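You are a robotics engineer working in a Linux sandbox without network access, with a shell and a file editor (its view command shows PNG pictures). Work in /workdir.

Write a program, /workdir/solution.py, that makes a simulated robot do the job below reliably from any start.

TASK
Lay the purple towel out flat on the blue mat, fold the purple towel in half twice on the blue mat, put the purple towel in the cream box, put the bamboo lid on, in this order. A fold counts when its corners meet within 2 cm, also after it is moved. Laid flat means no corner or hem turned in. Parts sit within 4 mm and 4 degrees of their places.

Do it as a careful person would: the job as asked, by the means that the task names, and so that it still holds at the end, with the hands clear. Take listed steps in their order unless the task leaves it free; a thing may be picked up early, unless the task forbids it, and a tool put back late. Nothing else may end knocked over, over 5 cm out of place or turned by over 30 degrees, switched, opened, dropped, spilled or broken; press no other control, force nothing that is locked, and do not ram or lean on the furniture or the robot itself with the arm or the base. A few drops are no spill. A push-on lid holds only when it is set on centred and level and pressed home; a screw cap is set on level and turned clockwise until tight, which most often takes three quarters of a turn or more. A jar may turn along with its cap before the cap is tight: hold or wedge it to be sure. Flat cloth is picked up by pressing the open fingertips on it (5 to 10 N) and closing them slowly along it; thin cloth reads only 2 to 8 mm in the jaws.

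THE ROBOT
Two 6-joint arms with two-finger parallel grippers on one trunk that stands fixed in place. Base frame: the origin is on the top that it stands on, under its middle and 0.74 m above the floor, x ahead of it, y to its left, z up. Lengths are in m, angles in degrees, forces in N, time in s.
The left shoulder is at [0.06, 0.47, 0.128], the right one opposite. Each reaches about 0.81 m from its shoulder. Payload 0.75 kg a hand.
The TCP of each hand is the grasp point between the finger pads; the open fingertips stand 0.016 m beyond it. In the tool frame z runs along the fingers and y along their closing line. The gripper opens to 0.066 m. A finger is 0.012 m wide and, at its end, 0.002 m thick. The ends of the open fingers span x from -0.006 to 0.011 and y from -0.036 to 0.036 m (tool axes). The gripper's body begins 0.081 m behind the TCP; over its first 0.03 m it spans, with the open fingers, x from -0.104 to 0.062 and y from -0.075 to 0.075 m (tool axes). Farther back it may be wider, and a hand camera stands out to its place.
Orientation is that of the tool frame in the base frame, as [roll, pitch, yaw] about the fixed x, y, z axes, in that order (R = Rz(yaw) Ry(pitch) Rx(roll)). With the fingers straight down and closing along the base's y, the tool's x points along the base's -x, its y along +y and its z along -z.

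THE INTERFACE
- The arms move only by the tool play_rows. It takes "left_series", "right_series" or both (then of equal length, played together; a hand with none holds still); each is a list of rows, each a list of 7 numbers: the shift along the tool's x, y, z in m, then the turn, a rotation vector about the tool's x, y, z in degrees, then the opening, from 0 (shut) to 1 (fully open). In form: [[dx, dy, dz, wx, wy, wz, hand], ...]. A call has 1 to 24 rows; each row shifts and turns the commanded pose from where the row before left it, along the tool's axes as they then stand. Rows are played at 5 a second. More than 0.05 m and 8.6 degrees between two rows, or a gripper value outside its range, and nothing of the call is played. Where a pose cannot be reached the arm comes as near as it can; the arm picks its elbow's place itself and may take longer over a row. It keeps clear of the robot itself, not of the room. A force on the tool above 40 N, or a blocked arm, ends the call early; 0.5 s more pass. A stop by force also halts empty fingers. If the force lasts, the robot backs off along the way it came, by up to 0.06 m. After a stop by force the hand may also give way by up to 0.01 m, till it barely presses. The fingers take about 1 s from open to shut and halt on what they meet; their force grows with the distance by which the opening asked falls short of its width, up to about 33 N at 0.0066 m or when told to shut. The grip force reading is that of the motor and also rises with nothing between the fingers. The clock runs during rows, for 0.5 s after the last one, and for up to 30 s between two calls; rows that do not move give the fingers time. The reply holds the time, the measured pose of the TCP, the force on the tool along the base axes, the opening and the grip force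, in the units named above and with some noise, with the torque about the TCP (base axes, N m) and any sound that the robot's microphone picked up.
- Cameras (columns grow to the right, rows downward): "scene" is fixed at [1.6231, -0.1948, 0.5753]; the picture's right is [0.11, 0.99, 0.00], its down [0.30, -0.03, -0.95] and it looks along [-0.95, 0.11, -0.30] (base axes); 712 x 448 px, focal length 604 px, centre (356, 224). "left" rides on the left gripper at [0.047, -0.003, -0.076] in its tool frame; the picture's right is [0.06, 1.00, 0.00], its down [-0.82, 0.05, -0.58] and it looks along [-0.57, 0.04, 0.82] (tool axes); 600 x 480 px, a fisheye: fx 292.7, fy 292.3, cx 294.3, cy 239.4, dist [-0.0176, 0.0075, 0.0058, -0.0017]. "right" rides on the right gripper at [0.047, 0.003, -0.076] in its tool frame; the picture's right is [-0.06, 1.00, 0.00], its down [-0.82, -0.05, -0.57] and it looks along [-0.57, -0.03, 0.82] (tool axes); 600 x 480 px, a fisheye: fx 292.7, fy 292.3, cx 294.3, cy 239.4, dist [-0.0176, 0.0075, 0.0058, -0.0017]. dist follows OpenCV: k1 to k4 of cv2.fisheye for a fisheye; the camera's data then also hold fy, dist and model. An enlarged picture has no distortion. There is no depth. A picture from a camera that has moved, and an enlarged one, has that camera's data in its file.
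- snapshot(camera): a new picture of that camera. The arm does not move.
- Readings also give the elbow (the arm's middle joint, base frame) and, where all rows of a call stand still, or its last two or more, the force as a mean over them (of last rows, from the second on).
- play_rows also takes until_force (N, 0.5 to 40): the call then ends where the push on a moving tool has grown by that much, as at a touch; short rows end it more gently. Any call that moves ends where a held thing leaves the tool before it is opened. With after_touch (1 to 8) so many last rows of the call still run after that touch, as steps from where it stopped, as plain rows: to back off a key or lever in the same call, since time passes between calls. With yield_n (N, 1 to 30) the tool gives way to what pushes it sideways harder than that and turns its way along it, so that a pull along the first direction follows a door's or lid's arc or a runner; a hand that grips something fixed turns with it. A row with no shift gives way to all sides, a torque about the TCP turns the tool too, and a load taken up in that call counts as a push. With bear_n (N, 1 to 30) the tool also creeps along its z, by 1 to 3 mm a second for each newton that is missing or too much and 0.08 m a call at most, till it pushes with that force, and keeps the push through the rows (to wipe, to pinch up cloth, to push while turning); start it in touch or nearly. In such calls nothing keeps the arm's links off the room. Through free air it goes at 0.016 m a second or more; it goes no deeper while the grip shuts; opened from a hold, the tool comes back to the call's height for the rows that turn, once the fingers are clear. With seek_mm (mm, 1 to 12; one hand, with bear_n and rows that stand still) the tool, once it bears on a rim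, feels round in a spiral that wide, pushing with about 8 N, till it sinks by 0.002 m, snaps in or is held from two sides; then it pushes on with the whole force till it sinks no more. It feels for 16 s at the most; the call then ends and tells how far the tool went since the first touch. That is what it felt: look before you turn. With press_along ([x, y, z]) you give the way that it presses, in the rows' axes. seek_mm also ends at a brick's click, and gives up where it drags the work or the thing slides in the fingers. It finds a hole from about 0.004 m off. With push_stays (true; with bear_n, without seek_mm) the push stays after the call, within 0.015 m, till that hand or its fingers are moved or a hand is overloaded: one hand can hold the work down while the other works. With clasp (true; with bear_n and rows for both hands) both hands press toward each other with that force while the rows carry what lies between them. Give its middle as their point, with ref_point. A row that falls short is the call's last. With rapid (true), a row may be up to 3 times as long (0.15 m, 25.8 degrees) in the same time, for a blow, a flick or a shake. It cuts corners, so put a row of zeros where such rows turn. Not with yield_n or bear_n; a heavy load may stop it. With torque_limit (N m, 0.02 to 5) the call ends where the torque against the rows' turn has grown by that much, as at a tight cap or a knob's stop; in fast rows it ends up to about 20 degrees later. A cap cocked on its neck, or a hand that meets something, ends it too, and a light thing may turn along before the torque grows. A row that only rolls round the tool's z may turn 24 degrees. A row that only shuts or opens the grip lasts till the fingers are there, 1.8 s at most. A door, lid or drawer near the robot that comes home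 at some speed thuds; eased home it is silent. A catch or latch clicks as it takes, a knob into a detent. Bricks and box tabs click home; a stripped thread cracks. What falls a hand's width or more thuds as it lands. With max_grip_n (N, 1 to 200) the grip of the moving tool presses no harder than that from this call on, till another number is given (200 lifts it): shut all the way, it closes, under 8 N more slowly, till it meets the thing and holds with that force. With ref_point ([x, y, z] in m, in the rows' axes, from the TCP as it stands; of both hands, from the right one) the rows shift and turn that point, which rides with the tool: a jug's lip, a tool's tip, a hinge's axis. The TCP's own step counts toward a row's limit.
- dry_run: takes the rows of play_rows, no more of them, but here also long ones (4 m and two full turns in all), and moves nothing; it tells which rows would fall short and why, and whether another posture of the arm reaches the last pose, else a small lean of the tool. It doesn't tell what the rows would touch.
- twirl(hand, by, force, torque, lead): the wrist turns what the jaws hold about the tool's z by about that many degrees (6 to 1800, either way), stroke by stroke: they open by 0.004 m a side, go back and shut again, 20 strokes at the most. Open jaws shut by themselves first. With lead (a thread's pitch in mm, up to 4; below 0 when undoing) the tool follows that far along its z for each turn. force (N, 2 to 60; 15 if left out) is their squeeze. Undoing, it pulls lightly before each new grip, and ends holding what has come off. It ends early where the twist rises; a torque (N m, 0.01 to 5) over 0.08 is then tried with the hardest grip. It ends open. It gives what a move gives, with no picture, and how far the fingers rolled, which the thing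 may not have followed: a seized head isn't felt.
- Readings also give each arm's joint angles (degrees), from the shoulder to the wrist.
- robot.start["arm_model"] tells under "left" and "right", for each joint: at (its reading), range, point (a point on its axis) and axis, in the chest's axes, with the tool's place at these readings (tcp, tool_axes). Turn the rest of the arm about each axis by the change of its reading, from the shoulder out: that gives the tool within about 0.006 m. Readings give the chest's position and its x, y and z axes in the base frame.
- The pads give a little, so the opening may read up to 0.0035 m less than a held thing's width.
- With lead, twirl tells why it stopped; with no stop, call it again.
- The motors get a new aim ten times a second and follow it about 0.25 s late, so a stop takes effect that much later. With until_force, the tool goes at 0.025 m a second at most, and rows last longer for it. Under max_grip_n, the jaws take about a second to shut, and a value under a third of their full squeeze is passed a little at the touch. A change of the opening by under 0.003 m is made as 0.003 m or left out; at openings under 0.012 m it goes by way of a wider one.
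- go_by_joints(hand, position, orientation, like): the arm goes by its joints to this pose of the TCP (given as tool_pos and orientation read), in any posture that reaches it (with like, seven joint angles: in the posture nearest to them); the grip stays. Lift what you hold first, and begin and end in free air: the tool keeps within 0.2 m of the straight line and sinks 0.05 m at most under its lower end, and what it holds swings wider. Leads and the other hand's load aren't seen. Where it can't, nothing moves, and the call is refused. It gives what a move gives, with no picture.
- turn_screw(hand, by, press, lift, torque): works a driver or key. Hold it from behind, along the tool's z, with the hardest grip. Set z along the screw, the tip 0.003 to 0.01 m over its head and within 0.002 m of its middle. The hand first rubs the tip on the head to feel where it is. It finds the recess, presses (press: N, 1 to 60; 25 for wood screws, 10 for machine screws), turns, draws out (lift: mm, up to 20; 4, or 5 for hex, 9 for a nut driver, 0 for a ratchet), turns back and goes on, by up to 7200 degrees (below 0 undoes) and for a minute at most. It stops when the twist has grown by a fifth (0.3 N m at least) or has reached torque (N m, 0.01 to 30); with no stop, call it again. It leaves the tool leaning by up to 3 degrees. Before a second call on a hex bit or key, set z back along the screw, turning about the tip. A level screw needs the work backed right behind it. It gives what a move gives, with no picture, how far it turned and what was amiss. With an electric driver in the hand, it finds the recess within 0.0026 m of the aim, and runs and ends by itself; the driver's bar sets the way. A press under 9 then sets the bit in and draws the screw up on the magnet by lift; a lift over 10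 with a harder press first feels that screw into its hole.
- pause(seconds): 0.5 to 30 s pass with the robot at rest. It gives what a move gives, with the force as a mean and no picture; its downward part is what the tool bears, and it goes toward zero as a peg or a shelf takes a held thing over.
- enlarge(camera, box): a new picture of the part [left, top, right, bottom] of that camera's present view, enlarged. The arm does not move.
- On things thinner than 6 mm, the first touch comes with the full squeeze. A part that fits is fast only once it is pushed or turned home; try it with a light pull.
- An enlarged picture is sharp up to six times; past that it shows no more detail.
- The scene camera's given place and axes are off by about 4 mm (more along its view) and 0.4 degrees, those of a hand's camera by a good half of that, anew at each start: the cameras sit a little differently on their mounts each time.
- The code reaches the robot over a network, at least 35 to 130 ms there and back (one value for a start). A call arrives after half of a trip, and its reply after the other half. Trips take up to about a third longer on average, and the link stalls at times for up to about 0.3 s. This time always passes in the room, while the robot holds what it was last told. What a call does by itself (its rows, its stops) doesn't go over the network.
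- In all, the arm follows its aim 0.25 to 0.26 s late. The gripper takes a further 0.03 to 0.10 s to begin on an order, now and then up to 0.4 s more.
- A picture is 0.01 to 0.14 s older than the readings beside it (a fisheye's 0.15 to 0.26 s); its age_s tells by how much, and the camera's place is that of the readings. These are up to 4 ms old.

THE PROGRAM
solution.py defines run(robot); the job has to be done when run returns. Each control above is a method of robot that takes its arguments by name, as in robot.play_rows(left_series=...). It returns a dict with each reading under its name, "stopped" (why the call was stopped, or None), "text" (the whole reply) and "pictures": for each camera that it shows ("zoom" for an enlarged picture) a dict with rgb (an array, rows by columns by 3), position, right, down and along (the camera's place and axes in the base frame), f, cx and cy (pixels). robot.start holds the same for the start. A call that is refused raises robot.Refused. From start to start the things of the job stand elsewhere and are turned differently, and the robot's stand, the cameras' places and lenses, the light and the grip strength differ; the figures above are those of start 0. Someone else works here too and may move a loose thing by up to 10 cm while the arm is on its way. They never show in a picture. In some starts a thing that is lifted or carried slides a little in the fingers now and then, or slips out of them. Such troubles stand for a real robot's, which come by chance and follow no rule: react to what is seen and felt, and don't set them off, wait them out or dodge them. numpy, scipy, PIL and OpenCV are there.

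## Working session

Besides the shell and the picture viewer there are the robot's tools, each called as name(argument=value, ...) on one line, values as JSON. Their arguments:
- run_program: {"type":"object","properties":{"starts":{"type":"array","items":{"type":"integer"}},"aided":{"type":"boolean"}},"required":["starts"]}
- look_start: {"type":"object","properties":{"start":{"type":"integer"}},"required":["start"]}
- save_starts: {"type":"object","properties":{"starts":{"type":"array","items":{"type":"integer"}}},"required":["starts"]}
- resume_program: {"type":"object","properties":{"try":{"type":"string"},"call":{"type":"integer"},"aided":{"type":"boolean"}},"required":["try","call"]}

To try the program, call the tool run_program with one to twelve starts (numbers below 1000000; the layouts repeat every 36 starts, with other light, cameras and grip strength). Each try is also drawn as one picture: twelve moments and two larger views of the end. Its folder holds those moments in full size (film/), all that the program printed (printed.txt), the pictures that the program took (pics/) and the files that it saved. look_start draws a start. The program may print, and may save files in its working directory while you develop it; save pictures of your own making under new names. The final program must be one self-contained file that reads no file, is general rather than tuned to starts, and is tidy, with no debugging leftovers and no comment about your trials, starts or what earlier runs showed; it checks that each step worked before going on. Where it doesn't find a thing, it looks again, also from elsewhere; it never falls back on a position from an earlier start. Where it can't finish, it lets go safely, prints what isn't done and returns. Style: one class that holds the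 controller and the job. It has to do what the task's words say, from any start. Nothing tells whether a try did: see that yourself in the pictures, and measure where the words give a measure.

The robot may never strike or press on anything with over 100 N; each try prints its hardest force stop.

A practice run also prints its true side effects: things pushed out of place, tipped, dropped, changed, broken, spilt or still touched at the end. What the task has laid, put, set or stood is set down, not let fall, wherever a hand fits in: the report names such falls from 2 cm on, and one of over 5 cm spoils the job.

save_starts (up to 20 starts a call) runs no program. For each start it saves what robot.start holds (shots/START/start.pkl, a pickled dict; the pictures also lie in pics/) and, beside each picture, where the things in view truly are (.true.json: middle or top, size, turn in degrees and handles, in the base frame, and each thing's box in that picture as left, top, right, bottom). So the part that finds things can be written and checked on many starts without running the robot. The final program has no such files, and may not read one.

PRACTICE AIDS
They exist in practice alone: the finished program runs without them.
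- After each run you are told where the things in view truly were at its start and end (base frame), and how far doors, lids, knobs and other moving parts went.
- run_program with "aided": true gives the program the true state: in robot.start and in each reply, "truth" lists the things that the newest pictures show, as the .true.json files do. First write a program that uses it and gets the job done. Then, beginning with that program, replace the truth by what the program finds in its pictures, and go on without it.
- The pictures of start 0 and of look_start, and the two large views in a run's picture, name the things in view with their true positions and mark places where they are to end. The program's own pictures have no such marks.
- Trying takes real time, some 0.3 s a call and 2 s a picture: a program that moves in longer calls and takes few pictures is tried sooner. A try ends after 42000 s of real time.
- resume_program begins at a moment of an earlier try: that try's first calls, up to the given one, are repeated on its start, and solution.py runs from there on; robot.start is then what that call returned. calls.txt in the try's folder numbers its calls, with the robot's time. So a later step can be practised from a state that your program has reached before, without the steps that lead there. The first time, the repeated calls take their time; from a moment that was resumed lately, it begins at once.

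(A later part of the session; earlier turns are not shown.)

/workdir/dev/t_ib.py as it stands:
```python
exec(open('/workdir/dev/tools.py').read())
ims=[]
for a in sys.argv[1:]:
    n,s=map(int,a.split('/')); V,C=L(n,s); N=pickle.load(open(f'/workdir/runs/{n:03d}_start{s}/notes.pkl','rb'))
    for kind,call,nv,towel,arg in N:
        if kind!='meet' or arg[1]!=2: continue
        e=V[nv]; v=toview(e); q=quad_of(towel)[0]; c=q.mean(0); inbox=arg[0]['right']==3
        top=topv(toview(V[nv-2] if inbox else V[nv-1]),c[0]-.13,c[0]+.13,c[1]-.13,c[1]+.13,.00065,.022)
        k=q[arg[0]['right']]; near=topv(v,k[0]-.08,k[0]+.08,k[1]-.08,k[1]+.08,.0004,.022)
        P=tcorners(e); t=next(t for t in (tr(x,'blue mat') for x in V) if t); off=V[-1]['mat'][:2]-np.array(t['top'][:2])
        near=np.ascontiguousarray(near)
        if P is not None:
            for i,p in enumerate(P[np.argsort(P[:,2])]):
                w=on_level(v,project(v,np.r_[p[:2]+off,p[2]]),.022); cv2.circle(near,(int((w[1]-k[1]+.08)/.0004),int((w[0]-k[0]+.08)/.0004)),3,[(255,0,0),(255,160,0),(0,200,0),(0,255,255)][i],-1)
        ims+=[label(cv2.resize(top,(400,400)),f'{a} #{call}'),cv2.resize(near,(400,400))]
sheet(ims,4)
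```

```bash
cd /workdir/dev; cat sum.sh; for s in 48 49 50 51; do echo "=== $s"; grep -E "^STEP (hang|lay_out|shake|fold|put_in|put_lid|make_room|take_tail)|PRINT|MEET|GAP|INBOX|MOVED\? True" ../runs/077_start$s/log.txt | cut -c1-230; done
```

```text
#!/bin/bash
for d in /workdir/runs/$(printf %03d $1)_start${2:-*}; do echo "== $d"; grep -E "^STEP (hang|take_tail|lay|fold|put|shake|make_room)|SETBACK|PRINT|END|Error|Traceback|REFUSED" $d/log.txt | sed -E 's/STEP (\w+) at #([0-9]+) t([0-9]+).*/\1#\2/' | cut -c1-110 | tr '\n' ' '; echo; done
=== 48
STEP make_room at #12 t10.7 v6
STEP hang_by_tip at #19 t17.8 v9
STEP take_tail at #30 t38.1 v11
STEP lay_out at #52 t67.8 v17
STEP fold_across at #71 t100.5 v23
  GAP [5.3, 0.3] 5.4
  GAP [1.2, -1.7] 2.1
  MEET True 1 sides [0.39, 0.137, 0.387, 0.139] [0.0, 0.0] corners [[0.203, -0.065, 0.019], [0.22, 0.327, 0.012], [0.215, 0.328, 0.008], [0.197, -0.069, 0.004]] open 0.51
STEP fold_along at #101 t133.6 v33
  GAP [-5.8, 15.0] 16.1
  MEET True 2 sides [0.193, 0.139, 0.176, 0.134] [0.0, 0.0] corners [[0.195, -0.038, 0.01], [0.195, -0.049, 0.021], [0.191, -0.034, 0.02], [0.193, -0.042, 0.004]] open 0.26
STEP put_in_box at #126 t167.3 v40
  GAP [-9.4, 19.0] 21.2
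  MEET True 2 sides [0.144, 0.18, 0.124, 0.186] [0.0, 0.0] corners [[0.357, -0.313, 0.013], [0.368, -0.309, 0.014], [0.352, -0.32, 0.024], [0.367, -0.308, 0.009]] open 0.25
  INBOX corners [[0.357, -0.313, 0.013], [0.368, -0.309, 0.014], [0.352, -0.32, 0.024], [0.367, -0.308, 0.009]] open 0.25
STEP put_lid_on at #157 t212.4 v48
PRINT Trying again: the load slipped out of the fingers.
PRINT Trying again: the box or the lid is not in sight.
PRINT Trying again: the box or the lid is not in sight.
PRINT Trying again: the box or the lid is not in sight.
PRINT Trying again: the box or the lid is not in sight.
PRINT Trying again: the box or the lid is not in sight.
PRINT Stopped: the lid does not go on.
PRINT Not done: put the lid on.
=== 49
STEP make_room at #12 t13.0 v6
STEP hang_by_tip at #16 t17.5 v8
STEP take_tail at #27 t37.7 v10
STEP lay_out at #49 t65.6 v16
STEP lay_out at #70 t99.8 v22
STEP lay_out at #91 t129.3 v28
STEP fold_across at #110 t157.9 v34
  GAP [-8.5, 11.6] 14.4
  GAP [-1.7, -4.8] 5.1
  MEET True 1 sides [0.394, 0.143, 0.388, 0.137] [0.0, 0.0] corners [[0.253, -0.049, 0.016], [0.234, 0.346, 0.014], [0.241, 0.355, 0.003], [0.249, -0.042, 0.003]] open 0.52
STEP fold_along at #139 t195.1 v44
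  GAP [9.3, 18.5] 20.7
  MEET False 2 sides [0.194, 0.135, 0.184, 0.14] [0.0, np.float64(0.0019395890085631556)] corners [[0.234, -0.007, 0.01], [0.227, -0.011, 0.016], [0.235, 0.008, 0.022], [0.233, -0.004, 0.003]] open 0.27
STEP shake_out at #165 t228.2 v51
STEP hang_by_tip at #179 t254.9 v55
STEP take_tail at #191 t280.1 v57
STEP lay_out at #216 t311.4 v63
PRINT Trying again: the load slipped out of the fingers.
PRINT While clearing the hands: the load slipped out of the fingers.
STEP hang_by_tip at #235 t338.1 v69
STEP take_tail at #248 t363.6 v71
STEP lay_out at #272 t396.4 v77
STEP lay_out at #294 t429.2 v83
STEP fold_across at #315 t458.4 v89
STEP shake_out at #341 t493.8 v97
STEP hang_by_tip at #356 t527.5 v101
PRINT Trying again: the towel is not where it was.
STEP hang_by_tip at #367 t541.9 v106
STEP take_tail at #380 t570.8 v108
STEP hang_by_tip at #404 t602.3 v114
STEP take_tail at #415 t622.2 v116
=== 50
STEP make_room at #12 t10.7 v6
STEP hang_by_tip at #19 t18.4 v9
STEP take_tail at #30 t39.6 v11
STEP lay_out at #52 t68.1 v17
STEP fold_across at #71 t100.6 v23
  GAP [-6.8, 11.7] 13.5
  GAP [0.6, -9.1] 9.1
  MEET True 1 sides [0.395, 0.145, 0.389, 0.136] [0.0, 0.0] corners [[0.202, -0.131, 0.018], [0.239, 0.265, 0.016], [0.244, 0.274, 0.003], [0.199, -0.122, 0.004]] open 0.51
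STEP fold_along at #100 t136.9 v33
  GAP [-1.3, 15.0] 15.0
  MEET True 2 sides [0.192, 0.139, 0.187, 0.14] [0.0, 0.0] corners [[0.187, -0.081, 0.009], [0.183, -0.088, 0.014], [0.186, -0.071, 0.028], [0.188, -0.075, 0.003]] open 0.27
STEP put_in_box at #127 t174.8 v40
  GAP [-7.5, 27.7] 28.7
  MEET False 2 sides [0.141, 0.173, 0.134, 0.177] [0.0, np.float64(0.0025)] corners [[0.449, -0.333, 0.014], [0.455, -0.339, 0.016], [0.444, -0.34, 0.036], [0.469, -0.33, 0.009]] open 0.24
  INBOX corners [[0.449, -0.333, 0.014], [0.455, -0.339, 0.016], [0.444, -0.34, 0.036], [0.469, -0.33, 0.009]] open 0.24
PRINT Trying again: the folds came apart in the box.
STEP shake_out at #164 t226.2 v51
STEP hang_by_tip at #178 t254.4 v55
PRINT Trying again: the towel is not where it was.
STEP hang_by_tip at #189 t268.7 v60
STEP take_tail at #200 t292.2 v62
STEP lay_out at #224 t322.5 v68
STEP hang_by_tip at #245 t351.4 v74
STEP take_tail at #256 t371.5 v76
STEP lay_out at #279 t401.8 v82
STEP hang_by_tip at #300 t429.6 v88
STEP take_tail at #312 t451.2 v90
STEP lay_out at #334 t479.6 v96
STEP lay_out at #353 t507.6 v102
STEP fold_across at #372 t536.0 v108
  GAP [-13.3, 15.1] 20.1
  MEET False 1 sides [0.396, 0.142, 0.389, 0.138] [np.float64(-0.0025), np.float64(0.0025)] corners [[0.235, -0.162, 0.017], [0.22, 0.234, 0.018], [0.229, 0.248, 0.004], [0.233, -0.148, 0.005]] open 0.51
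STEP shake_out at #400 t568.8 v117
STEP hang_by_tip at #414 t603.8 v121
PRINT Trying again: the towel is not where it was.
STEP hang_by_tip at #425 t617.3 v126
STEP take_tail at #437 t637.7 v128
=== 51
STEP make_room at #12 t13.5 v6
STEP hang_by_tip at #26 t36.3 v11
STEP take_tail at #37 t56.4 v13
STEP lay_out at #59 t85.5 v19
STEP fold_across at #80 t115.9 v25
  GAP [-8.1, 12.0] 14.5
  GAP [-5.4, -3.4] 6.3
  MEET True 1 sides [0.397, 0.142, 0.39, 0.135] [0.0, 0.0] corners [[0.222, -0.083, 0.018], [0.242, 0.313, 0.017], [0.247, 0.323, 0.003], [0.221, -0.074, 0.005]] open 0.52
STEP fold_along at #110 t149.1 v35
  GAP [8.4, 14.0] 16.3
  MEET True 2 sides [0.191, 0.138, 0.181, 0.144] [0.0, 0.0] corners [[0.205, -0.032, 0.01], [0.198, -0.035, 0.017], [0.209, -0.02, 0.02], [0.207, -0.024, 0.003]] open 0.27
STEP put_in_box at #137 t183.4 v42
  GAP [5.9, 19.1] 20.0
  MEET True 2 sides [0.143, 0.174, 0.126, 0.182] [0.0, 0.0] corners [[0.353, -0.325, 0.015], [0.356, -0.331, 0.018], [0.34, -0.323, 0.034], [0.34, -0.31, 0.017]] open 0.24
  INBOX corners [[0.353, -0.325, 0.015], [0.356, -0.331, 0.018], [0.34, -0.323, 0.034], [0.34, -0.31, 0.017]] open 0.24
STEP put_lid_on at #167 t226.9 v50
PRINT The job is done.
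```

```bash
cd /workdir/dev; python t_rel.py 077 2>&1 | cut -c1-170; python t_fold.py 077 fold_along | cut -c1-150; python t_ib.py 77/48 77/49 77/50 77/51
```

```text
-- 77 48 130
138 o66.1 tilt 20 tip[242 -20 12] bottom-tip(in,side,z)[-24 48 -8] rel[[4 -2 5] [8 2 16] [-9 -3 12]] spread 18
139 o13.2 tilt 29 tip[247 12 11] bottom-tip(in,side,z)[-27 22 -6] rel[[15 15 18] [14 24 45] [6 16 19]] spread 28
141 o12.3 tilt 43 tip[241 78 248] bottom-tip(in,side,z)[-23 27 -16] rel[[12 13 21] [6 26 46] [2 14 20]] spread 26
148 o11.5 tilt 21 tip[312 -274 30] bottom-tip(in,side,z)[-25 20 -5] rel[[16 12 16] [24 23 47] [8 9 18]] spread 33
149 o44.8 tilt 14 tip[324 -277 20] bottom-tip(in,side,z)[-27 31 -5] rel[[3 -2 22] [13 5 48] [-3 -4 25]] spread 19
-- 77 50 131
138 o66.1 tilt 19 tip[231 -65 11] bottom-tip(in,side,z)[-15 41 -8] rel[[-6 0 6] [-14 3 11] [4 3 25]] spread 17
139 o12.5 tilt 28 tip[237 -36 10] bottom-tip(in,side,z)[-16 36 -4] rel[[-1 3 11] [-9 6 20] [12 1 47]] spread 22
141 o11.0 tilt 34 tip[242 40 246] bottom-tip(in,side,z)[-14 33 -6] rel[[-2 4 10] [-11 8 20] [6 4 47]] spread 17
149 o44.8 tilt 14 tip[430 -298 18] bottom-tip(in,side,z)[-18 33 -4] rel[[2 -1 10] [-5 2 16] [8 5 35]] spread 14
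-- 77 51 141
148 o65.9 tilt 19 tip[231 -15 12] bottom-tip(in,side,z)[-12 23 -9] rel[[-8 1 7] [-12 8 14] [4 -2 17]] spread 19
149 o11.8 tilt 28 tip[239 14 10] bottom-tip(in,side,z)[-8 17 2] rel[[-9 0 0] [-16 3 16] [5 3 28]] spread 21
151 o10.6 tilt 44 tip[247 96 235] bottom-tip(in,side,z)[-8 18 -5] rel[[-7 0 -2] [-16 6 9] [-3 7 28]] spread 17
158 o10.2 tilt 21 tip[321 -287 26] bottom-tip(in,side,z)[-21 12 1] rel[[-6 0 4] [-9 8 15] [12 12 31]] spread 21
159 o45.1 tilt 14 tip[334 -291 17] bottom-tip(in,side,z)[-9 15 -2] rel[[-18 7 2] [-25 13 10] [-5 10 18]] spread 28
-- 77 48 fold_along 101
102 l[247, 314, 63] o45.9 r[273, -355, 233] o46.5 [[203 -65 19] [220 327 12] [215 328 8] [197 -69 4]]
105 l[245, 316, 24] o45.9 [[203 -65 19] [220 327 12] [215 328 8] [197 -69 4]]
106 l[244, 315, 8] o45.9 [[202 -65 18] [220 327 12] [215 328 8] [197 -69 4]]
107 l[245, 310, 4] o11.5 [[198 -52 18] [226 320 23] [222 313 17] [192 -55 4]]
108 l[237, 321, 42] o10.6 [[198 -39 18] [220 330 62] [215 323 56] [193 -42 4]]
109 l[241, 110, 129] o10.6 [[198 -38 18] [224 116 149] [219 110 143] [193 -42 4]]
112 l[222, -2, 52] o10.6 [[198 -39 18] [205 4 72] [200 -2 65] [193 -42 4]]
113 l[220, -10, 37] o10.6 [[197 -38 17] [203 -3 57] [198 -9 50] [193 -42 4]]
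114 l[216, -26, 36] o39.5 [[195 -38 10] [195 -49 21] [191 -34 20] [193 -42 4]]
115 l[215, -43, 90] o46.5 [[195 -38 10] [195 -49 21] [191 -34 20] [193 -42 4]]
-- 77 49 fold_along 139
140 l[263, 338, 61] o45.8 r[279, -366, 238] o46.0 [[253 -49 16] [234 346 14] [241 355 3] [249 -42 3]]
143 l[266, 344, 24] o45.8 [[253 -49 16] [234 346 14] [241 355 3] [249 -42 3]]
144 l[265, 344, 7] o46.0 [[253 -49 16] [234 346 14] [240 355 3] [249 -42 3]]
145 l[267, 339, 4] o5.5 [[247 -33 16] [247 344 32] [244 341 6] [244 -29 3]]
146 l[258, 349, 42] o4.7 [[243 -19 17] [239 352 71] [235 351 45] [240 -16 3]]
147 l[267, 361, 43] o4.4 [[236 -7 17] [246 361 72] [243 361 46] [233 -4 3]]
148 l[274, 157, 119] o4.4 [[236 -7 16] [253 156 147] [251 157 122] [233 -4 3]]
151 l[258, 31, 55] o4.4 [[236 -7 16] [237 30 82] [235 31 58] [233 -4 3]]
152 l[260, 24, 37] o4.4 [[236 -7 16] [239 22 64] [237 24 40] [233 -4 3]]
153 l[262, 5, 36] o39.5 [[234 -7 10] [227 -11 16] [235 8 22] [233 -4 3]]
154 l[261, -12, 88] o46.3 [[234 -7 10] [227 -11 16] [235 8 22] [233 -4 3]]
-- 77 50 fold_along 100
101 l[267, 253, 62] o46.0 r[275, -361, 229] o46.0 [[202 -131 18] [239 265 16] [244 274 3] [199 -122 4]]
104 l[268, 259, 24] o46.0 [[202 -131 18] [239 265 16] [244 274 3] [199 -122 4]]
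105 l[266, 259, 8] o46.0 [[202 -131 18] [239 265 16] [244 274 3] [199 -122 4]]
106 l[268, 255, 4] o7.6 [[196 -113 18] [252 260 32] [246 262 4] [194 -106 4]]
107 l[263, 265, 39] o6.5 [[195 -100 18] [247 270 66] [240 272 39] [193 -94 4]]
108 l[270, 281, 42] o6.5 [[189 -81 18] [253 284 69] [248 288 42] [188 -75 4]]
109 l[251, 77, 127] o6.5 [[189 -81 18] [233 79 153] [229 83 126] [187 -75 4]]
112 l[218, -46, 53] o6.5 [[189 -81 17] [201 -45 78] [197 -39 52] [187 -75 4]]
113 l[215, -52, 39] o6.5 [[189 -82 17] [198 -51 63] [194 -46 36] [188 -75 4]]
114 l[214, -52, 35] o6.5 [[188 -81 14] [197 -50 59] [193 -45 33] [188 -75 4]]
115 l[211, -69, 34] o38.8 [[187 -81 11] [185 -88 17] [185 -64 34] [188 -75 4]]
116 l[212, -87, 80] o46.4 [[187 -81 9] [183 -88 14] [186 -71 28] [188 -75 3]]
-- 77 51 fold_along 110
111 l[270, 303, 65] o46.1 r[292, -356, 232] o46.1 [[222 -83 18] [242 313 17] [247 323 3] [221 -74 5]]
114 l[269, 310, 24] o46.1 [[222 -83 18] [242 313 17] [247 323 3] [221 -74 5]]
115 l[272, 309, 22] o46.1 [[222 -83 18] [242 313 17] [247 323 3] [221 -74 5]]
116 l[273, 308, 10] o46.1 [[222 -83 18] [242 313 17] [247 323 3] [221 -74 5]]
117 l[274, 301, 4] o7.0 [[217 -69 18] [251 307 30] [253 301 13] [216 -60 5]]
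118 l[264, 313, 40] o5.1 [[216 -54 18] [241 317 67] [243 315 49] [214 -46 5]]
119 l[272, 333, 41] o5.1 [[208 -33 18] [247 334 68] [250 334 50] [207 -25 5]]
120 l[265, 127, 127] o5.1 [[208 -32 18] [241 126 153] [244 128 137] [207 -24 5]]
123 l[237, 6, 53] o5.1 [[208 -32 18] [214 4 80] [216 7 64] [207 -24 5]]
124 l[234, -4, 37] o5.1 [[208 -32 18] [211 -6 64] [213 -3 47] [207 -24 5]]
125 l[230, -21, 37] o38.7 [[205 -32 10] [198 -35 17] [209 -20 20] [207 -24 3]]
126 l[230, -38, 96] o46.1 [[205 -32 10] [198 -35 17] [209 -20 20] [207 -24 3]]
```

View /workdir/view/a.png

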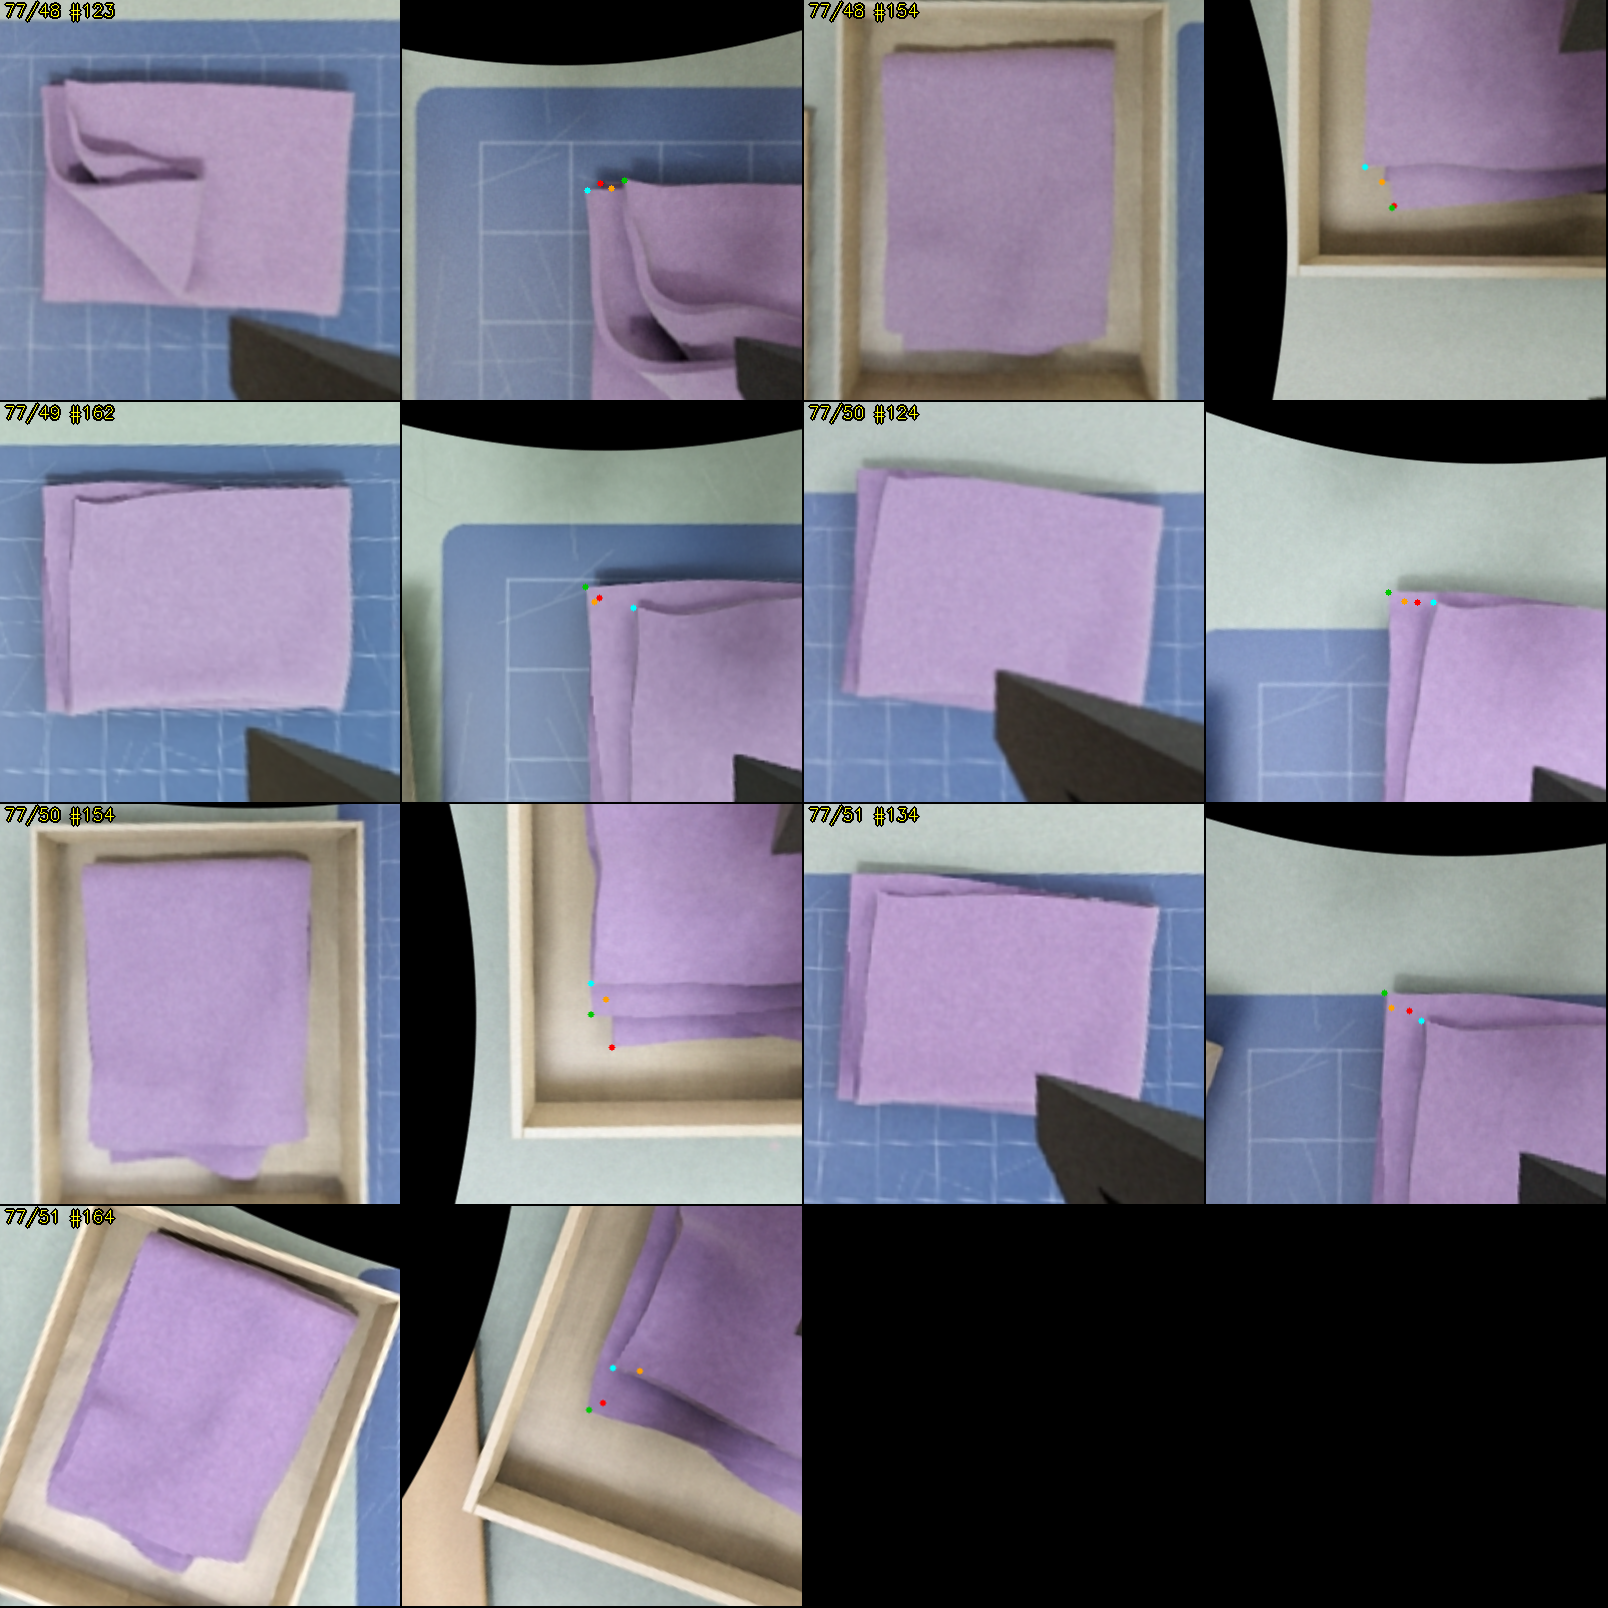

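```bash
cd /workdir; ls dev; wc -l dev/core.py dev/sight.py dev/job.py; cat dev/core.py
```

```text
awb.py
base.py
cam.py
colstat.py
core.py
core_v2.py
core_v5.py
core_v6.py
core_v7.py
core_v8.py
core_v9.py
dbl.pkl
devjob.py
e1.py
e2.py
e3.py
e4.py
e5.py
e6.py
e7.py
e_cal.py
ecommon.py
ed.py
fit0.py
g.pkl
job.py
job0.py
job_v1.py
job_v2.py
job_v3.py
job_v4.py
job_v5.py
job_v6.py
job_v7.py
job_v8.py
job_v9.py
k.txt
m.pkl
mk.sh
moved.pkl
plan.json
sight.py
sight_v2.py
sight_v5.py
sight_v6.py
sight_v7.py
sight_v8.py
sight_v9.py
sum.sh
t_a.py
t_all.py
t_box.py
t_box2.py
t_bx.py
t_cast.py
t_chk.py
t_cl.py
t_dbl.py
t_dbl2.py
t_dbl3.py
t_edge.py
t_ekf.py
t_ekf2.py
t_el.py
t_f2.py
t_f2b.py
t_f3.py
t_f4.py
t_fit.py
t_fold.py
t_gap.py
t_gap2.py
t_gap3.py
t_gap4.py
t_gap5.py
t_hang.py
t_ib.py
t_in.py
t_j.py
t_lay.py
t_list.py
t_m.py
t_m2.py
t_m3.py
t_m4.py
t_mat.py
t_moved.py
t_moved2.py
t_moved3.py
t_out.py
t_out2.py
t_pb.py
t_rel.py
t_seq.py
t_st.py
t_tips.py
t_top.py
t_v.py
t_ways.py
t_z.py
tools.py
variants.json
x_any.py
x_body.py
x_body_closed.py
x_body_ridge.py
x_box.py
x_diag.py
x_fold.py
x_funcs.py
x_head.py
x_lid.py
x_nudge.py
x_stack.py
x_stack_body.py
x_stuck.py
  397 dev/core.py
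  259 dev/sight.py
  727 dev/job.py
 1383 total
from itertools import combinations
from types import SimpleNamespace

import cv2
import numpy as np
from scipy.ndimage import gaussian_filter, gaussian_filter1d, maximum_filter1d, median_filter
from scipy.optimize import least_squares
from scipy.spatial import cKDTree
from scipy.spatial.transform import Rotation

HANDS = ("left", "right")
SHOULDER = {"left": np.array([0.06, 0.47, 0.128]), "right": np.array([0.06, -0.47, 0.128])}
UPPER_ARM, FOREARM, WRIST_TO_TCP, TCP_TO_TIP = 0.3059, 0.3, 0.2, 0.016
FULL_OPENING = 0.066
FINGER_CORNER = (0.0075, 0.034)
MOST_LEAN, LONGEST_SPAN = 20, 0.588
LONGEST_ROW = np.array([0.049, 8.5])
FINGERS_DOWN = np.diag([-1.0, 1.0, -1.0])
OFFSET_SPREAD = np.array([0.015, 0.012, 0.012, 0.05, 0.03, 0.05, 0.01, 0.01, 0.003])
PLAY_SPREAD = np.repeat([0.0012, 0.004], 3)
MARKS = 100

MAT_HALF = np.array([0.185, 0.23])
GRID_HALF, GRID_STEP = np.array([0.16, 0.2]), 0.04
TABLE_TINT = np.array([-0.075, -0.035])

TOWEL_WIDTH, TOWEL_LENGTH, LAYER = 0.297, 0.396, 0.0055
FLAT, OPEN_AREA = (0.389, 0.287), 0.082
FOLDED_ONCE, FOLDED_TWICE = (0.393, 0.143), (0.189, 0.142)
EVEN_FOLDS, MOST_GAP, MOST_GAP_IN_BOX, EDGE_STEP = (0.1385, 0.186), 0.0185, 0.0215, 0.0055
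EDGE_INSET, EDGE_BITE, EDGE_GRIP, HELD_HEM = 0.018, 0.012, 0.7, 0.031
FOLD_SHIFT, FOLD_INSET, STACK_INSET, STACK_SKEW = 0.0105, 0.025, 0.035, 9
STACK_ROOM, STACK_HELD, STACK_LEAST = 0.065, 0.012, 0.008
SCOOP_TILTS, CARRY_TILT = (19, 20.5, 22, 24, 26.5, *[28] * 8), 21
LAYING = [(0.08, 0.25), (0.08, 0.18), (0.062, 0.148), (0.012, 0.1), (-0.03, 0.068), (-0.042, 0.054), (-0.033, 0.025)]

CASE_HALF, OPENING_HALF = np.array([0.124, 0.099]), np.array([0.12, 0.095])
BOX_GAP, LEEWAY = 0.032, 0.018
RIM_HEIGHT, PLATE, PLUG, KNOB_GRIP = 0.055, 0.005, 0.007, 0.008

PARKING = {"left": ((0.3, 0.42), 0.25, 0), "right": ((0.28, -0.36), 0.24, 20)}
CLEAR_HEIGHT, LID_CARRY = 0.11, 0.105

CELL = 0.002
PLAN = np.stack(np.meshgrid(np.arange(0.0, 0.66, CELL), np.arange(-0.8, 0.8, CELL), indexing="ij"), -1)
WORKTOP = (np.abs(PLAN - [0.34, 0]) < [0.26, 0.64]).all(-1)


class Setback(Exception):
    """A step did not work out."""


# ---------------------------------------------------------------- geometry
# A hand's pose is [x, y, z, yaw, lean_x, lean_y]: the point between its fingertips, the heading
# of its camera (the jaws close across it), and how far the fingers are swung toward +x and +y.

def rotation(vector):
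    return Rotation.from_rotvec(np.asarray(vector, float)).as_matrix()


def turn(degrees):
    return rotation([0, 0, np.radians(degrees)])


def heading(degrees):
    return np.array([np.cos(np.radians(degrees)), np.sin(np.radians(degrees))])


def bearing(vector):
    return float(np.degrees(np.arctan2(vector[1], vector[0])))


def wrap(degrees, period=360.0):
    return (degrees + period / 2) % period - period / 2


def unit(vector):
    return vector / (np.linalg.norm(vector, axis=-1, keepdims=True) + 1e-12)


def across(vector):
    return np.array([-vector[1], vector[0]])


def axes_of(pose):
    return rotation(np.radians([pose[5], -pose[4], 0])) @ turn(pose[3]) @ FINGERS_DOWN


def pose_of(hand, tip, axes):
    lean = unit(axes[:2, 2]) * np.degrees(np.arccos(np.clip(-axes[2, 2], -1, 1)))
    upright = rotation(np.radians([lean[1], -lean[0], 0])).T @ axes
    arm = bearing(tip - SHOULDER[hand])
    return np.array([*tip, arm + wrap(bearing(-upright[:, 0]) - arm), *lean])


def skeleton(hand, tcp, axes):
    """The arm's six joints with its tool at this pose: a point of each one's axis, and the axes."""
    shoulder, wrist = SHOULDER[hand], tcp - WRIST_TO_TCP * axes[:, 2]
    span = np.clip(np.linalg.norm(wrist - shoulder), 0.05, UPPER_ARM + FOREARM - 1e-4)
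    hinge = unit(np.cross([0, 0, 1], wrist - shoulder))
    lift = np.arccos((UPPER_ARM**2 + span**2 - FOREARM**2) / (2 * UPPER_ARM * span))
    elbow = shoulder + UPPER_ARM * rotation(-lift * hinge) @ unit(wrist - shoulder)
    forearm = unit(wrist - elbow)
    return (np.array([shoulder, shoulder, elbow, wrist, wrist, wrist]),
            np.array([[0, 0, 1], hinge, hinge, forearm, unit(np.cross(forearm, axes[:, 2])), axes[:, 2]]))


def error_model(hand, tcp, axes):
    """The tool's shift and turn per unit of offset in each joint and of shift in the arm's foot."""
    points, spins = skeleton(hand, tcp, axes)
    return np.hstack([np.hstack([np.cross(spins, tcp - points), spins]).T, np.eye(6, 3)])


def within_reach(hand, pose):
    """Whether the arm gets to the pose with some room to spare in every joint."""
    axes = axes_of(pose)
    points, spins = skeleton(hand, pose[:3] - TCP_TO_TIP * axes[:, 2], axes)
    forearm = spins[3] @ axes
    span, rise = np.linalg.norm(points[3] - points[0]), (points[2, 2] - points[0, 2]) / UPPER_ARM
    bend, roll = np.degrees(np.arccos(np.clip(forearm[2], -1, 1))), bearing(forearm[:2] * [-1, 1])
    return bool(0.17 < span < LONGEST_SPAN and rise > 0.225 and 12 < bend < 119 and abs(roll) < 166)


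def posture(hand, spot, height, yaw, level=False, standoff=0.0):
    """The most upright pose that reaches the point, or points at it from a standoff.

    Level: with both fingertips equally high, if it can."""
    out = unit(np.asarray(spot) - SHOULDER[hand][:2])
    yaw = bearing(out) + wrap(yaw - bearing(out))
    along = heading(yaw) * np.sign(heading(yaw) @ out + 1e-9)
    for way, most in [(along, MOST_LEAN + 1)] * level + [(out, 95)]:
        for lean in np.arange(0, most, 2.0):
            pose = np.array([*spot, height, yaw, *(way * lean)])
            pose[:3] -= standoff * axes_of(pose)[:, 2]
            if within_reach(hand, pose):
                return pose
    raise Setback(f"a place is out of the {hand} hand's reach")


def level_yaw(hand, spot, yaw):
    """The yaw nearest to this one at which both fingertips get down on the spot without much lean."""
    out = np.asarray(spot) - SHOULDER[hand][:2]
    for trial in np.linspace(yaw, yaw + wrap(bearing(out) - yaw, 180), 16):
        if abs(posture(hand, spot, 0.01, trial, True)[4:] @ across(heading(trial))) < 1:
            break
    return trial


def swung(hand, pose, lean):
    """The pose with as much of this further lean as the arm allows."""
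    poses = [pose + [0, 0, 0, 0, *(share * np.asarray(lean))] for share in np.linspace(1, 0, 11)]
    return next((pose for pose in poses if within_reach(hand, pose)), pose)


def pinning(pin, inward, opening, tilt):
    """A hand's pose and grip with its inner fingertip at the pin, and the outer one lower by the tilt."""
    middle = pin - opening / 2 * np.array([*heading(tilt)[0] * inward, heading(tilt)[1]])
    return np.array([*middle, wrap(bearing(inward) - 90), *tilt * inward, opening / FULL_OPENING])


def read_pose(reading, hand):
    axes = Rotation.from_euler("xyz", reading[hand + "_orientation"], degrees=True).as_matrix()
    return np.array(reading[hand + "_tool_pos"], float), axes


def eased(hand, tcp, axes):
    """The tool swung outward about its fingertips as far as it takes to keep the elbow bent."""
    tip = tcp + TCP_TO_TIP * axes[:, 2]
    hinge = unit(np.cross(tip - SHOULDER[hand], [0, 0, 1]))
    for lean in np.arange(0, 20, 0.5):
        leaned = rotation(np.radians(lean) * hinge) @ axes
        if np.linalg.norm(tip - (TCP_TO_TIP + WRIST_TO_TCP) * leaned[:, 2] - SHOULDER[hand]) < LONGEST_SPAN + 0.001:
            break
    return tip - TCP_TO_TIP * leaned[:, 2], leaned


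def with_sag(hand, tcp, axes):
    """The aim that lets the soft arm come to rest at this pose."""
    out = tcp[:2] - SHOULDER[hand][:2]
    return tcp + [0, 0, 0.055 * out @ out], rotation([*across(out) * -0.058, 0]) @ axes


# ---------------------------------------------------------------- pictures

def make_view(picture, cast=(0.0, 0.0)):
    """A picture with its camera, its log brightness and its red and blue tints against green."""
    u, _, vt = np.linalg.svd(np.array([picture["right"], picture["down"], picture["along"]]).T)
    logs = np.log(cv2.GaussianBlur(picture["rgb"].astype(np.float32), (0, 0), 1.0) + 4)
    return SimpleNamespace(
        rgb=picture["rgb"], at=np.array(picture["position"], float), axes=u @ vt,
        focal=np.array([picture["f"], picture.get("fy", picture["f"])]),
        centre=np.array([picture["cx"], picture["cy"]]),
        fisheye=np.array(picture["dist"]) if picture.get("model") == "fisheye" else None,
        light=logs[..., 1], red=logs[..., 0] - logs[..., 1] - np.float32(cast[0]),
        blue=logs[..., 2] - logs[..., 1] - np.float32(cast[1]))


def lens_gain(view, angle):
    return np.polyval([*view.fisheye[::-1], 1.0], np.minimum(angle**2, 2.5))


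def project(view, points):
    local = (np.asarray(points, float) - view.at) @ view.axes
    if view.fisheye is None:
        return local[..., :2] / np.maximum(local[..., 2:], 1e-6) * view.focal + view.centre
    angle = np.arctan2(np.linalg.norm(local[..., :2], axis=-1, keepdims=True), local[..., 2:])
    return unit(local[..., :2]) * angle * lens_gain(view, angle) * view.focal + view.centre


def rays(view, pixels):
    flat = (np.asarray(pixels, float) - view.centre) / view.focal
    if view.fisheye is None:
        return unit(np.concatenate([flat, np.ones_like(flat[..., :1])], -1)) @ view.axes.T
    angle = radius = np.linalg.norm(flat, axis=-1, keepdims=True)
    for _ in range(4):
        angle = radius / lens_gain(view, angle)
    return np.concatenate([unit(flat) * np.sin(angle), np.cos(angle)], -1) @ view.axes.T


def on_level(view, pixels, height=0.0):
    """Where the pixels' rays meet a level plane (x, y)."""
    ray = rays(view, pixels)
    return view.at[:2] + ray[..., :2] * (height - view.at[2]) / np.minimum(ray[..., 2:], -1e-3)


def sample(image, pixels):
    """The image's values at an array of pixels; 0 outside it."""
    pixels = np.asarray(pixels, np.float32)
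    flat = pixels.reshape(-1, 2)
    rows = np.zeros((len(flat) // 1024 + 1, 1024, 2), np.float32)
    rows.reshape(-1, 2)[:len(flat)] = flat
    values = cv2.remap(image.astype(np.float32), rows, None, cv2.INTER_LINEAR)
    return values.reshape(-1, *image.shape[2:])[:len(flat)].reshape(*pixels.shape[:-1], *image.shape[2:])


def morph(mask, operation, size):
    disc = cv2.getStructuringElement(cv2.MORPH_ELLIPSE, (size, size))
    return cv2.morphologyEx(mask.astype(np.uint8), operation, disc) > 0


def lit(view, share):
    return view.light > np.percentile(view.light[::4, ::4], 95) + np.log(share)


def mat_mask(view):
    mask = (view.blue - view.red > 0.15) & (view.red < 0.1 * view.blue) & (view.blue > 0.06) & lit(view, 0.3)
    return morph(morph(mask, cv2.MORPH_CLOSE, 3), cv2.MORPH_OPEN, 5)


def table_mask(view):
    mask = np.hypot(view.red - TABLE_TINT[0], view.blue - TABLE_TINT[1]) < 0.05
    mask |= (view.rgb.min(-1) > 230) & ~towel_mask(view)
    return morph(mask & lit(view, 0.45), cv2.MORPH_OPEN, 3)


def towel_mask(view, dimmest=0.42):
    mask = (view.red > 0.03) & (view.red > 0.17 * view.blue) & (view.blue > 0.07) & (view.red + view.blue > 0.15)
    bright = view.light + view.blue > np.percentile(view.light[::4, ::4], 95) + np.log(dimmest)
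    glaring = (view.rgb[..., ::2].min(-1) > 244) & (np.minimum(view.red, view.blue) > 0.025)
    return morph(mask & bright | glaring, cv2.MORPH_OPEN, 3)


def colour_cast(view):
    """How far this camera's rendering of the table top lies from the table's own tint."""
    x, y = np.meshgrid(np.arange(0.08, 0.52, 0.005), np.arange(-0.58, 0.58, 0.005))
    pixels = project(view, np.stack([x, y, 0 * x], -1))
    pixels = pixels[sample(lit(view, 0.55), pixels) > 0.99]
    clipped = sample(view.rgb.max(-1), pixels) > 250
    casts = (sample(np.dstack([view.red, view.blue]), pixels) - TABLE_TINT) * ~clipped[:, None]
    bins = np.arange(-0.2, 0.201, 0.005)
    counts = gaussian_filter(np.histogram2d(*casts.T, bins=(bins, bins), weights=1 - 0.9 * clipped)[0], 3)
    choices = np.stack(np.meshgrid(bins[:-1], bins[:-1], indexing="ij"), -1) + 0.0025
    counts = (counts + 1e-6) * np.exp(-(choices**2).sum(-1) / 0.02)
    return choices[np.unravel_index(counts.argmax(), counts.shape)]


def crests(response, normal, where):
    """Sub-pixel maxima of a response along its normals: rows of x, y, normal x, normal y."""
    y, x = np.nonzero(where)
    at, normal = np.stack([x, y], -1), normal[y, x]
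    before, here, after = sample(response, at - normal), response[y, x], sample(response, at + normal)
    shift = 0.5 * (before - after) / np.minimum(before - 2 * here + after, -1e-9)
    return np.hstack([at + normal * shift[:, None], normal])[(here >= before) & (here > after)]


def edges(image, where, least):
    slope = np.dstack([cv2.Sobel(image, -1, 1, 0), cv2.Sobel(image, -1, 0, 1)]) / 8
    size = np.linalg.norm(slope, axis=-1)
    return crests(size, unit(slope), where & (size > least))


def mat_marks(view):
    """Points on the mat's outline and on its printed lines."""
    mat = mat_mask(view)
    grey = view.rgb[..., 0].astype(np.float32) + view.rgb[..., 1]
    border = morph(mat, cv2.MORPH_DILATE, 9) & morph(table_mask(view), cv2.MORPH_DILATE, 9)
    outline = edges(cv2.GaussianBlur(grey, (0, 0), 1.2), border, 8)
    smooth = cv2.GaussianBlur(np.log(grey + 8), (0, 0), 1.5)
    xx, xy, yy = (cv2.Sobel(smooth, -1, *order) / 4 for order in ((2, 0), (1, 1), (0, 2)))
    ridge, angle = np.hypot((xx - yy) / 2, xy) - (xx + yy) / 2, 0.5 * np.arctan2(-2 * xy, yy - xx)
    inside = morph(mat, cv2.MORPH_ERODE, 9) & (ridge > 0.006)
    return outline, crests(ridge, np.dstack([np.cos(angle), np.sin(angle)]), inside)


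def thin(rows, most):
    return rows[::len(rows) // most + 1]


def move_view(view, pivot, error):
    """The view with its camera shifted by error[:3] and turned about the pivot by error[3:]."""
    spin = rotation(error[3:6])
    return SimpleNamespace(**{**vars(view), "at": pivot + error[:3] + spin @ (view.at - pivot), "axes": spin @ view.axes})


def fit_to_mat(view, pivot, guess, variance, mat):
    """The camera's error (shift, turn about the pivot) that puts the mat's lines in their places.

    Gives it with its covariance, or None. The guess and its covariance weigh in."""
    outline, lines = mat_marks(view)
    marks = np.vstack([thin(outline, 400), thin(lines, 1200)])
    printed = np.arange(len(marks)) >= len(thin(outline, 400))
    to_mat = turn(mat[2]).T
    seen = move_view(view, pivot, guess)
    spot = (on_level(seen, marks[:, :2]) - mat[:2]) @ to_mat[:2, :2].T
    along = marks[:, :2] + marks[:, [3, 2]] * [-1, 1]
    run = unit((on_level(seen, along) - mat[:2]) @ to_mat[:2, :2].T - spot)
    keep = (np.abs(spot) < MAT_HALF + 0.09).all(1) & (np.abs(run).max(1) > 0.95) & (rays(seen, marks[:, :2])[:, 2] < -0.3)
    if keep.sum() < 120:
        return None
    ray, printed = rays(view, marks[keep, :2]), printed[keep]
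    sheet = unit(np.cross(ray, rays(view, along[keep])))
    fixed = np.abs(run[keep]).argmin(1)
    index = np.arange(len(ray))
    scale, whiten = np.sqrt(np.diag(variance)), np.linalg.inv(np.linalg.cholesky(variance))

    def slant(spin):
        misses = (sheet @ (to_mat @ rotation(spin)).T)[index, 1 - fixed]
        return np.concatenate([misses / 0.05, (spin - guess[3:]) / scale[3:]])

    def misses(error):
        """How far each mark lies from its nearest line, in metres and in pixels."""
        spin = rotation(error[3:])
        eye = to_mat @ (pivot + error[:3] + spin @ (view.at - pivot) - [*mat[:2], 0])
        way = ray @ (to_mat @ spin).T
        down = np.minimum(way[:, 2], -1e-3)
        place = eye[fixed] - way[index, fixed] * eye[2] / down
        line = np.clip(np.round(place / GRID_STEP) * GRID_STEP, -GRID_HALF[fixed], GRID_HALF[fixed])
        line = np.where(printed, line, np.sign(place) * MAT_HALF[fixed])
        return line - place, (line - place) * down / np.hypot(line - eye[fixed], eye[2]) * view.focal[0]

    def cost(error, width):
        miss = misses(error)[1] / width
        return np.concatenate([np.sign(miss) * np.sqrt(np.log1p(miss**2) * min(MARKS / len(miss), 0.25)), whiten @ (error - guess)])

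    def on_outline(error):
        gaps = [misses(error)[0][~printed & (fixed == axis)] for axis in (0, 1)]
        return error + [*to_mat[:2, :2].T @ [np.median(gap) if len(gap) > 10 else 0 for gap in gaps], 0, 0, 0, 0]

    results = []
    upright = np.concatenate([guess[:3], least_squares(slant, guess[3:], loss="soft_l1", x_scale=0.01).x])
    for error in (guess, on_outline(upright), upright, on_outline(guess)):
        for width in (6.0, 2.0, 0.8):
            fit = least_squares(cost, error, args=(width,), x_scale=scale, max_nfev=12, ftol=1e-3)
            error = fit.x
        good = np.abs(misses(error)[1]) < 1.2
        sides = [good[~printed & (fixed == axis)] for axis in (0, 1)]
        edge_share = min(side.mean() if len(side) > 20 else 1 for side in sides)
        plausible = np.linalg.norm(whiten @ (error - guess)) < 7
        if plausible and edge_share > 0.3 and min((good & (fixed == axis)).sum() for axis in (0, 1)) > 30:
            results.append((good.mean(), (error, np.linalg.inv(fit.jac.T @ fit.jac))))
            if good.mean() > 0.7 and edge_share > 0.6:
                break
    share, best = max(results, key=lambda result: result[0], default=(0, None))
    return best if share > 0.5 else None


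def mount_shift(view, tcp, axes):
    """The camera's true place against its given one (tool axes), from the open fingers' outer corners."""
    corners = np.array([[FINGER_CORNER[0], side * FINGER_CORNER[1], TCP_TO_TIP] for side in (-1, 1)])
    expected = project(view, tcp + corners @ axes.T)
    dark = ~lit(view, 0.48) & (np.hypot(view.red, view.blue) < 0.16)
    count, labels = cv2.connectedComponents(morph(dark, cv2.MORPH_OPEN, 3).astype(np.uint8))
    found = []
    for side, pixel in zip((-1, 1), expected):
        x, y = (pixel + [side * 55, 55]).astype(int)
        rows, columns = np.nonzero(labels == max(np.bincount(labels[y - 15:y + 15, x - 15:x + 15].ravel(), minlength=2)[1:].argmax() + 1, 1))
        points = np.stack([columns, rows], -1)
        points = points[np.linalg.norm(points - pixel, axis=1) < 50]
        if len(points) < 200:
            return None
        found.append(points[np.argsort(points @ [side * 0.6, 0.8])[:4]].mean(0))
    sight = rays(view, np.array(found)) @ axes
    eye = (view.at - tcp) @ axes
    normal = np.eye(3) - sight[:, :, None] * sight[:, None, :]
    shift = np.linalg.solve(normal.sum(0), np.einsum("nij,nj->i", normal, corners - eye))
    miss = np.abs(np.einsum("nij,nj->ni", normal, corners - eye - shift)).max()
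    return shift if miss < 0.0012 and np.linalg.norm(shift) < 0.012 else None
```

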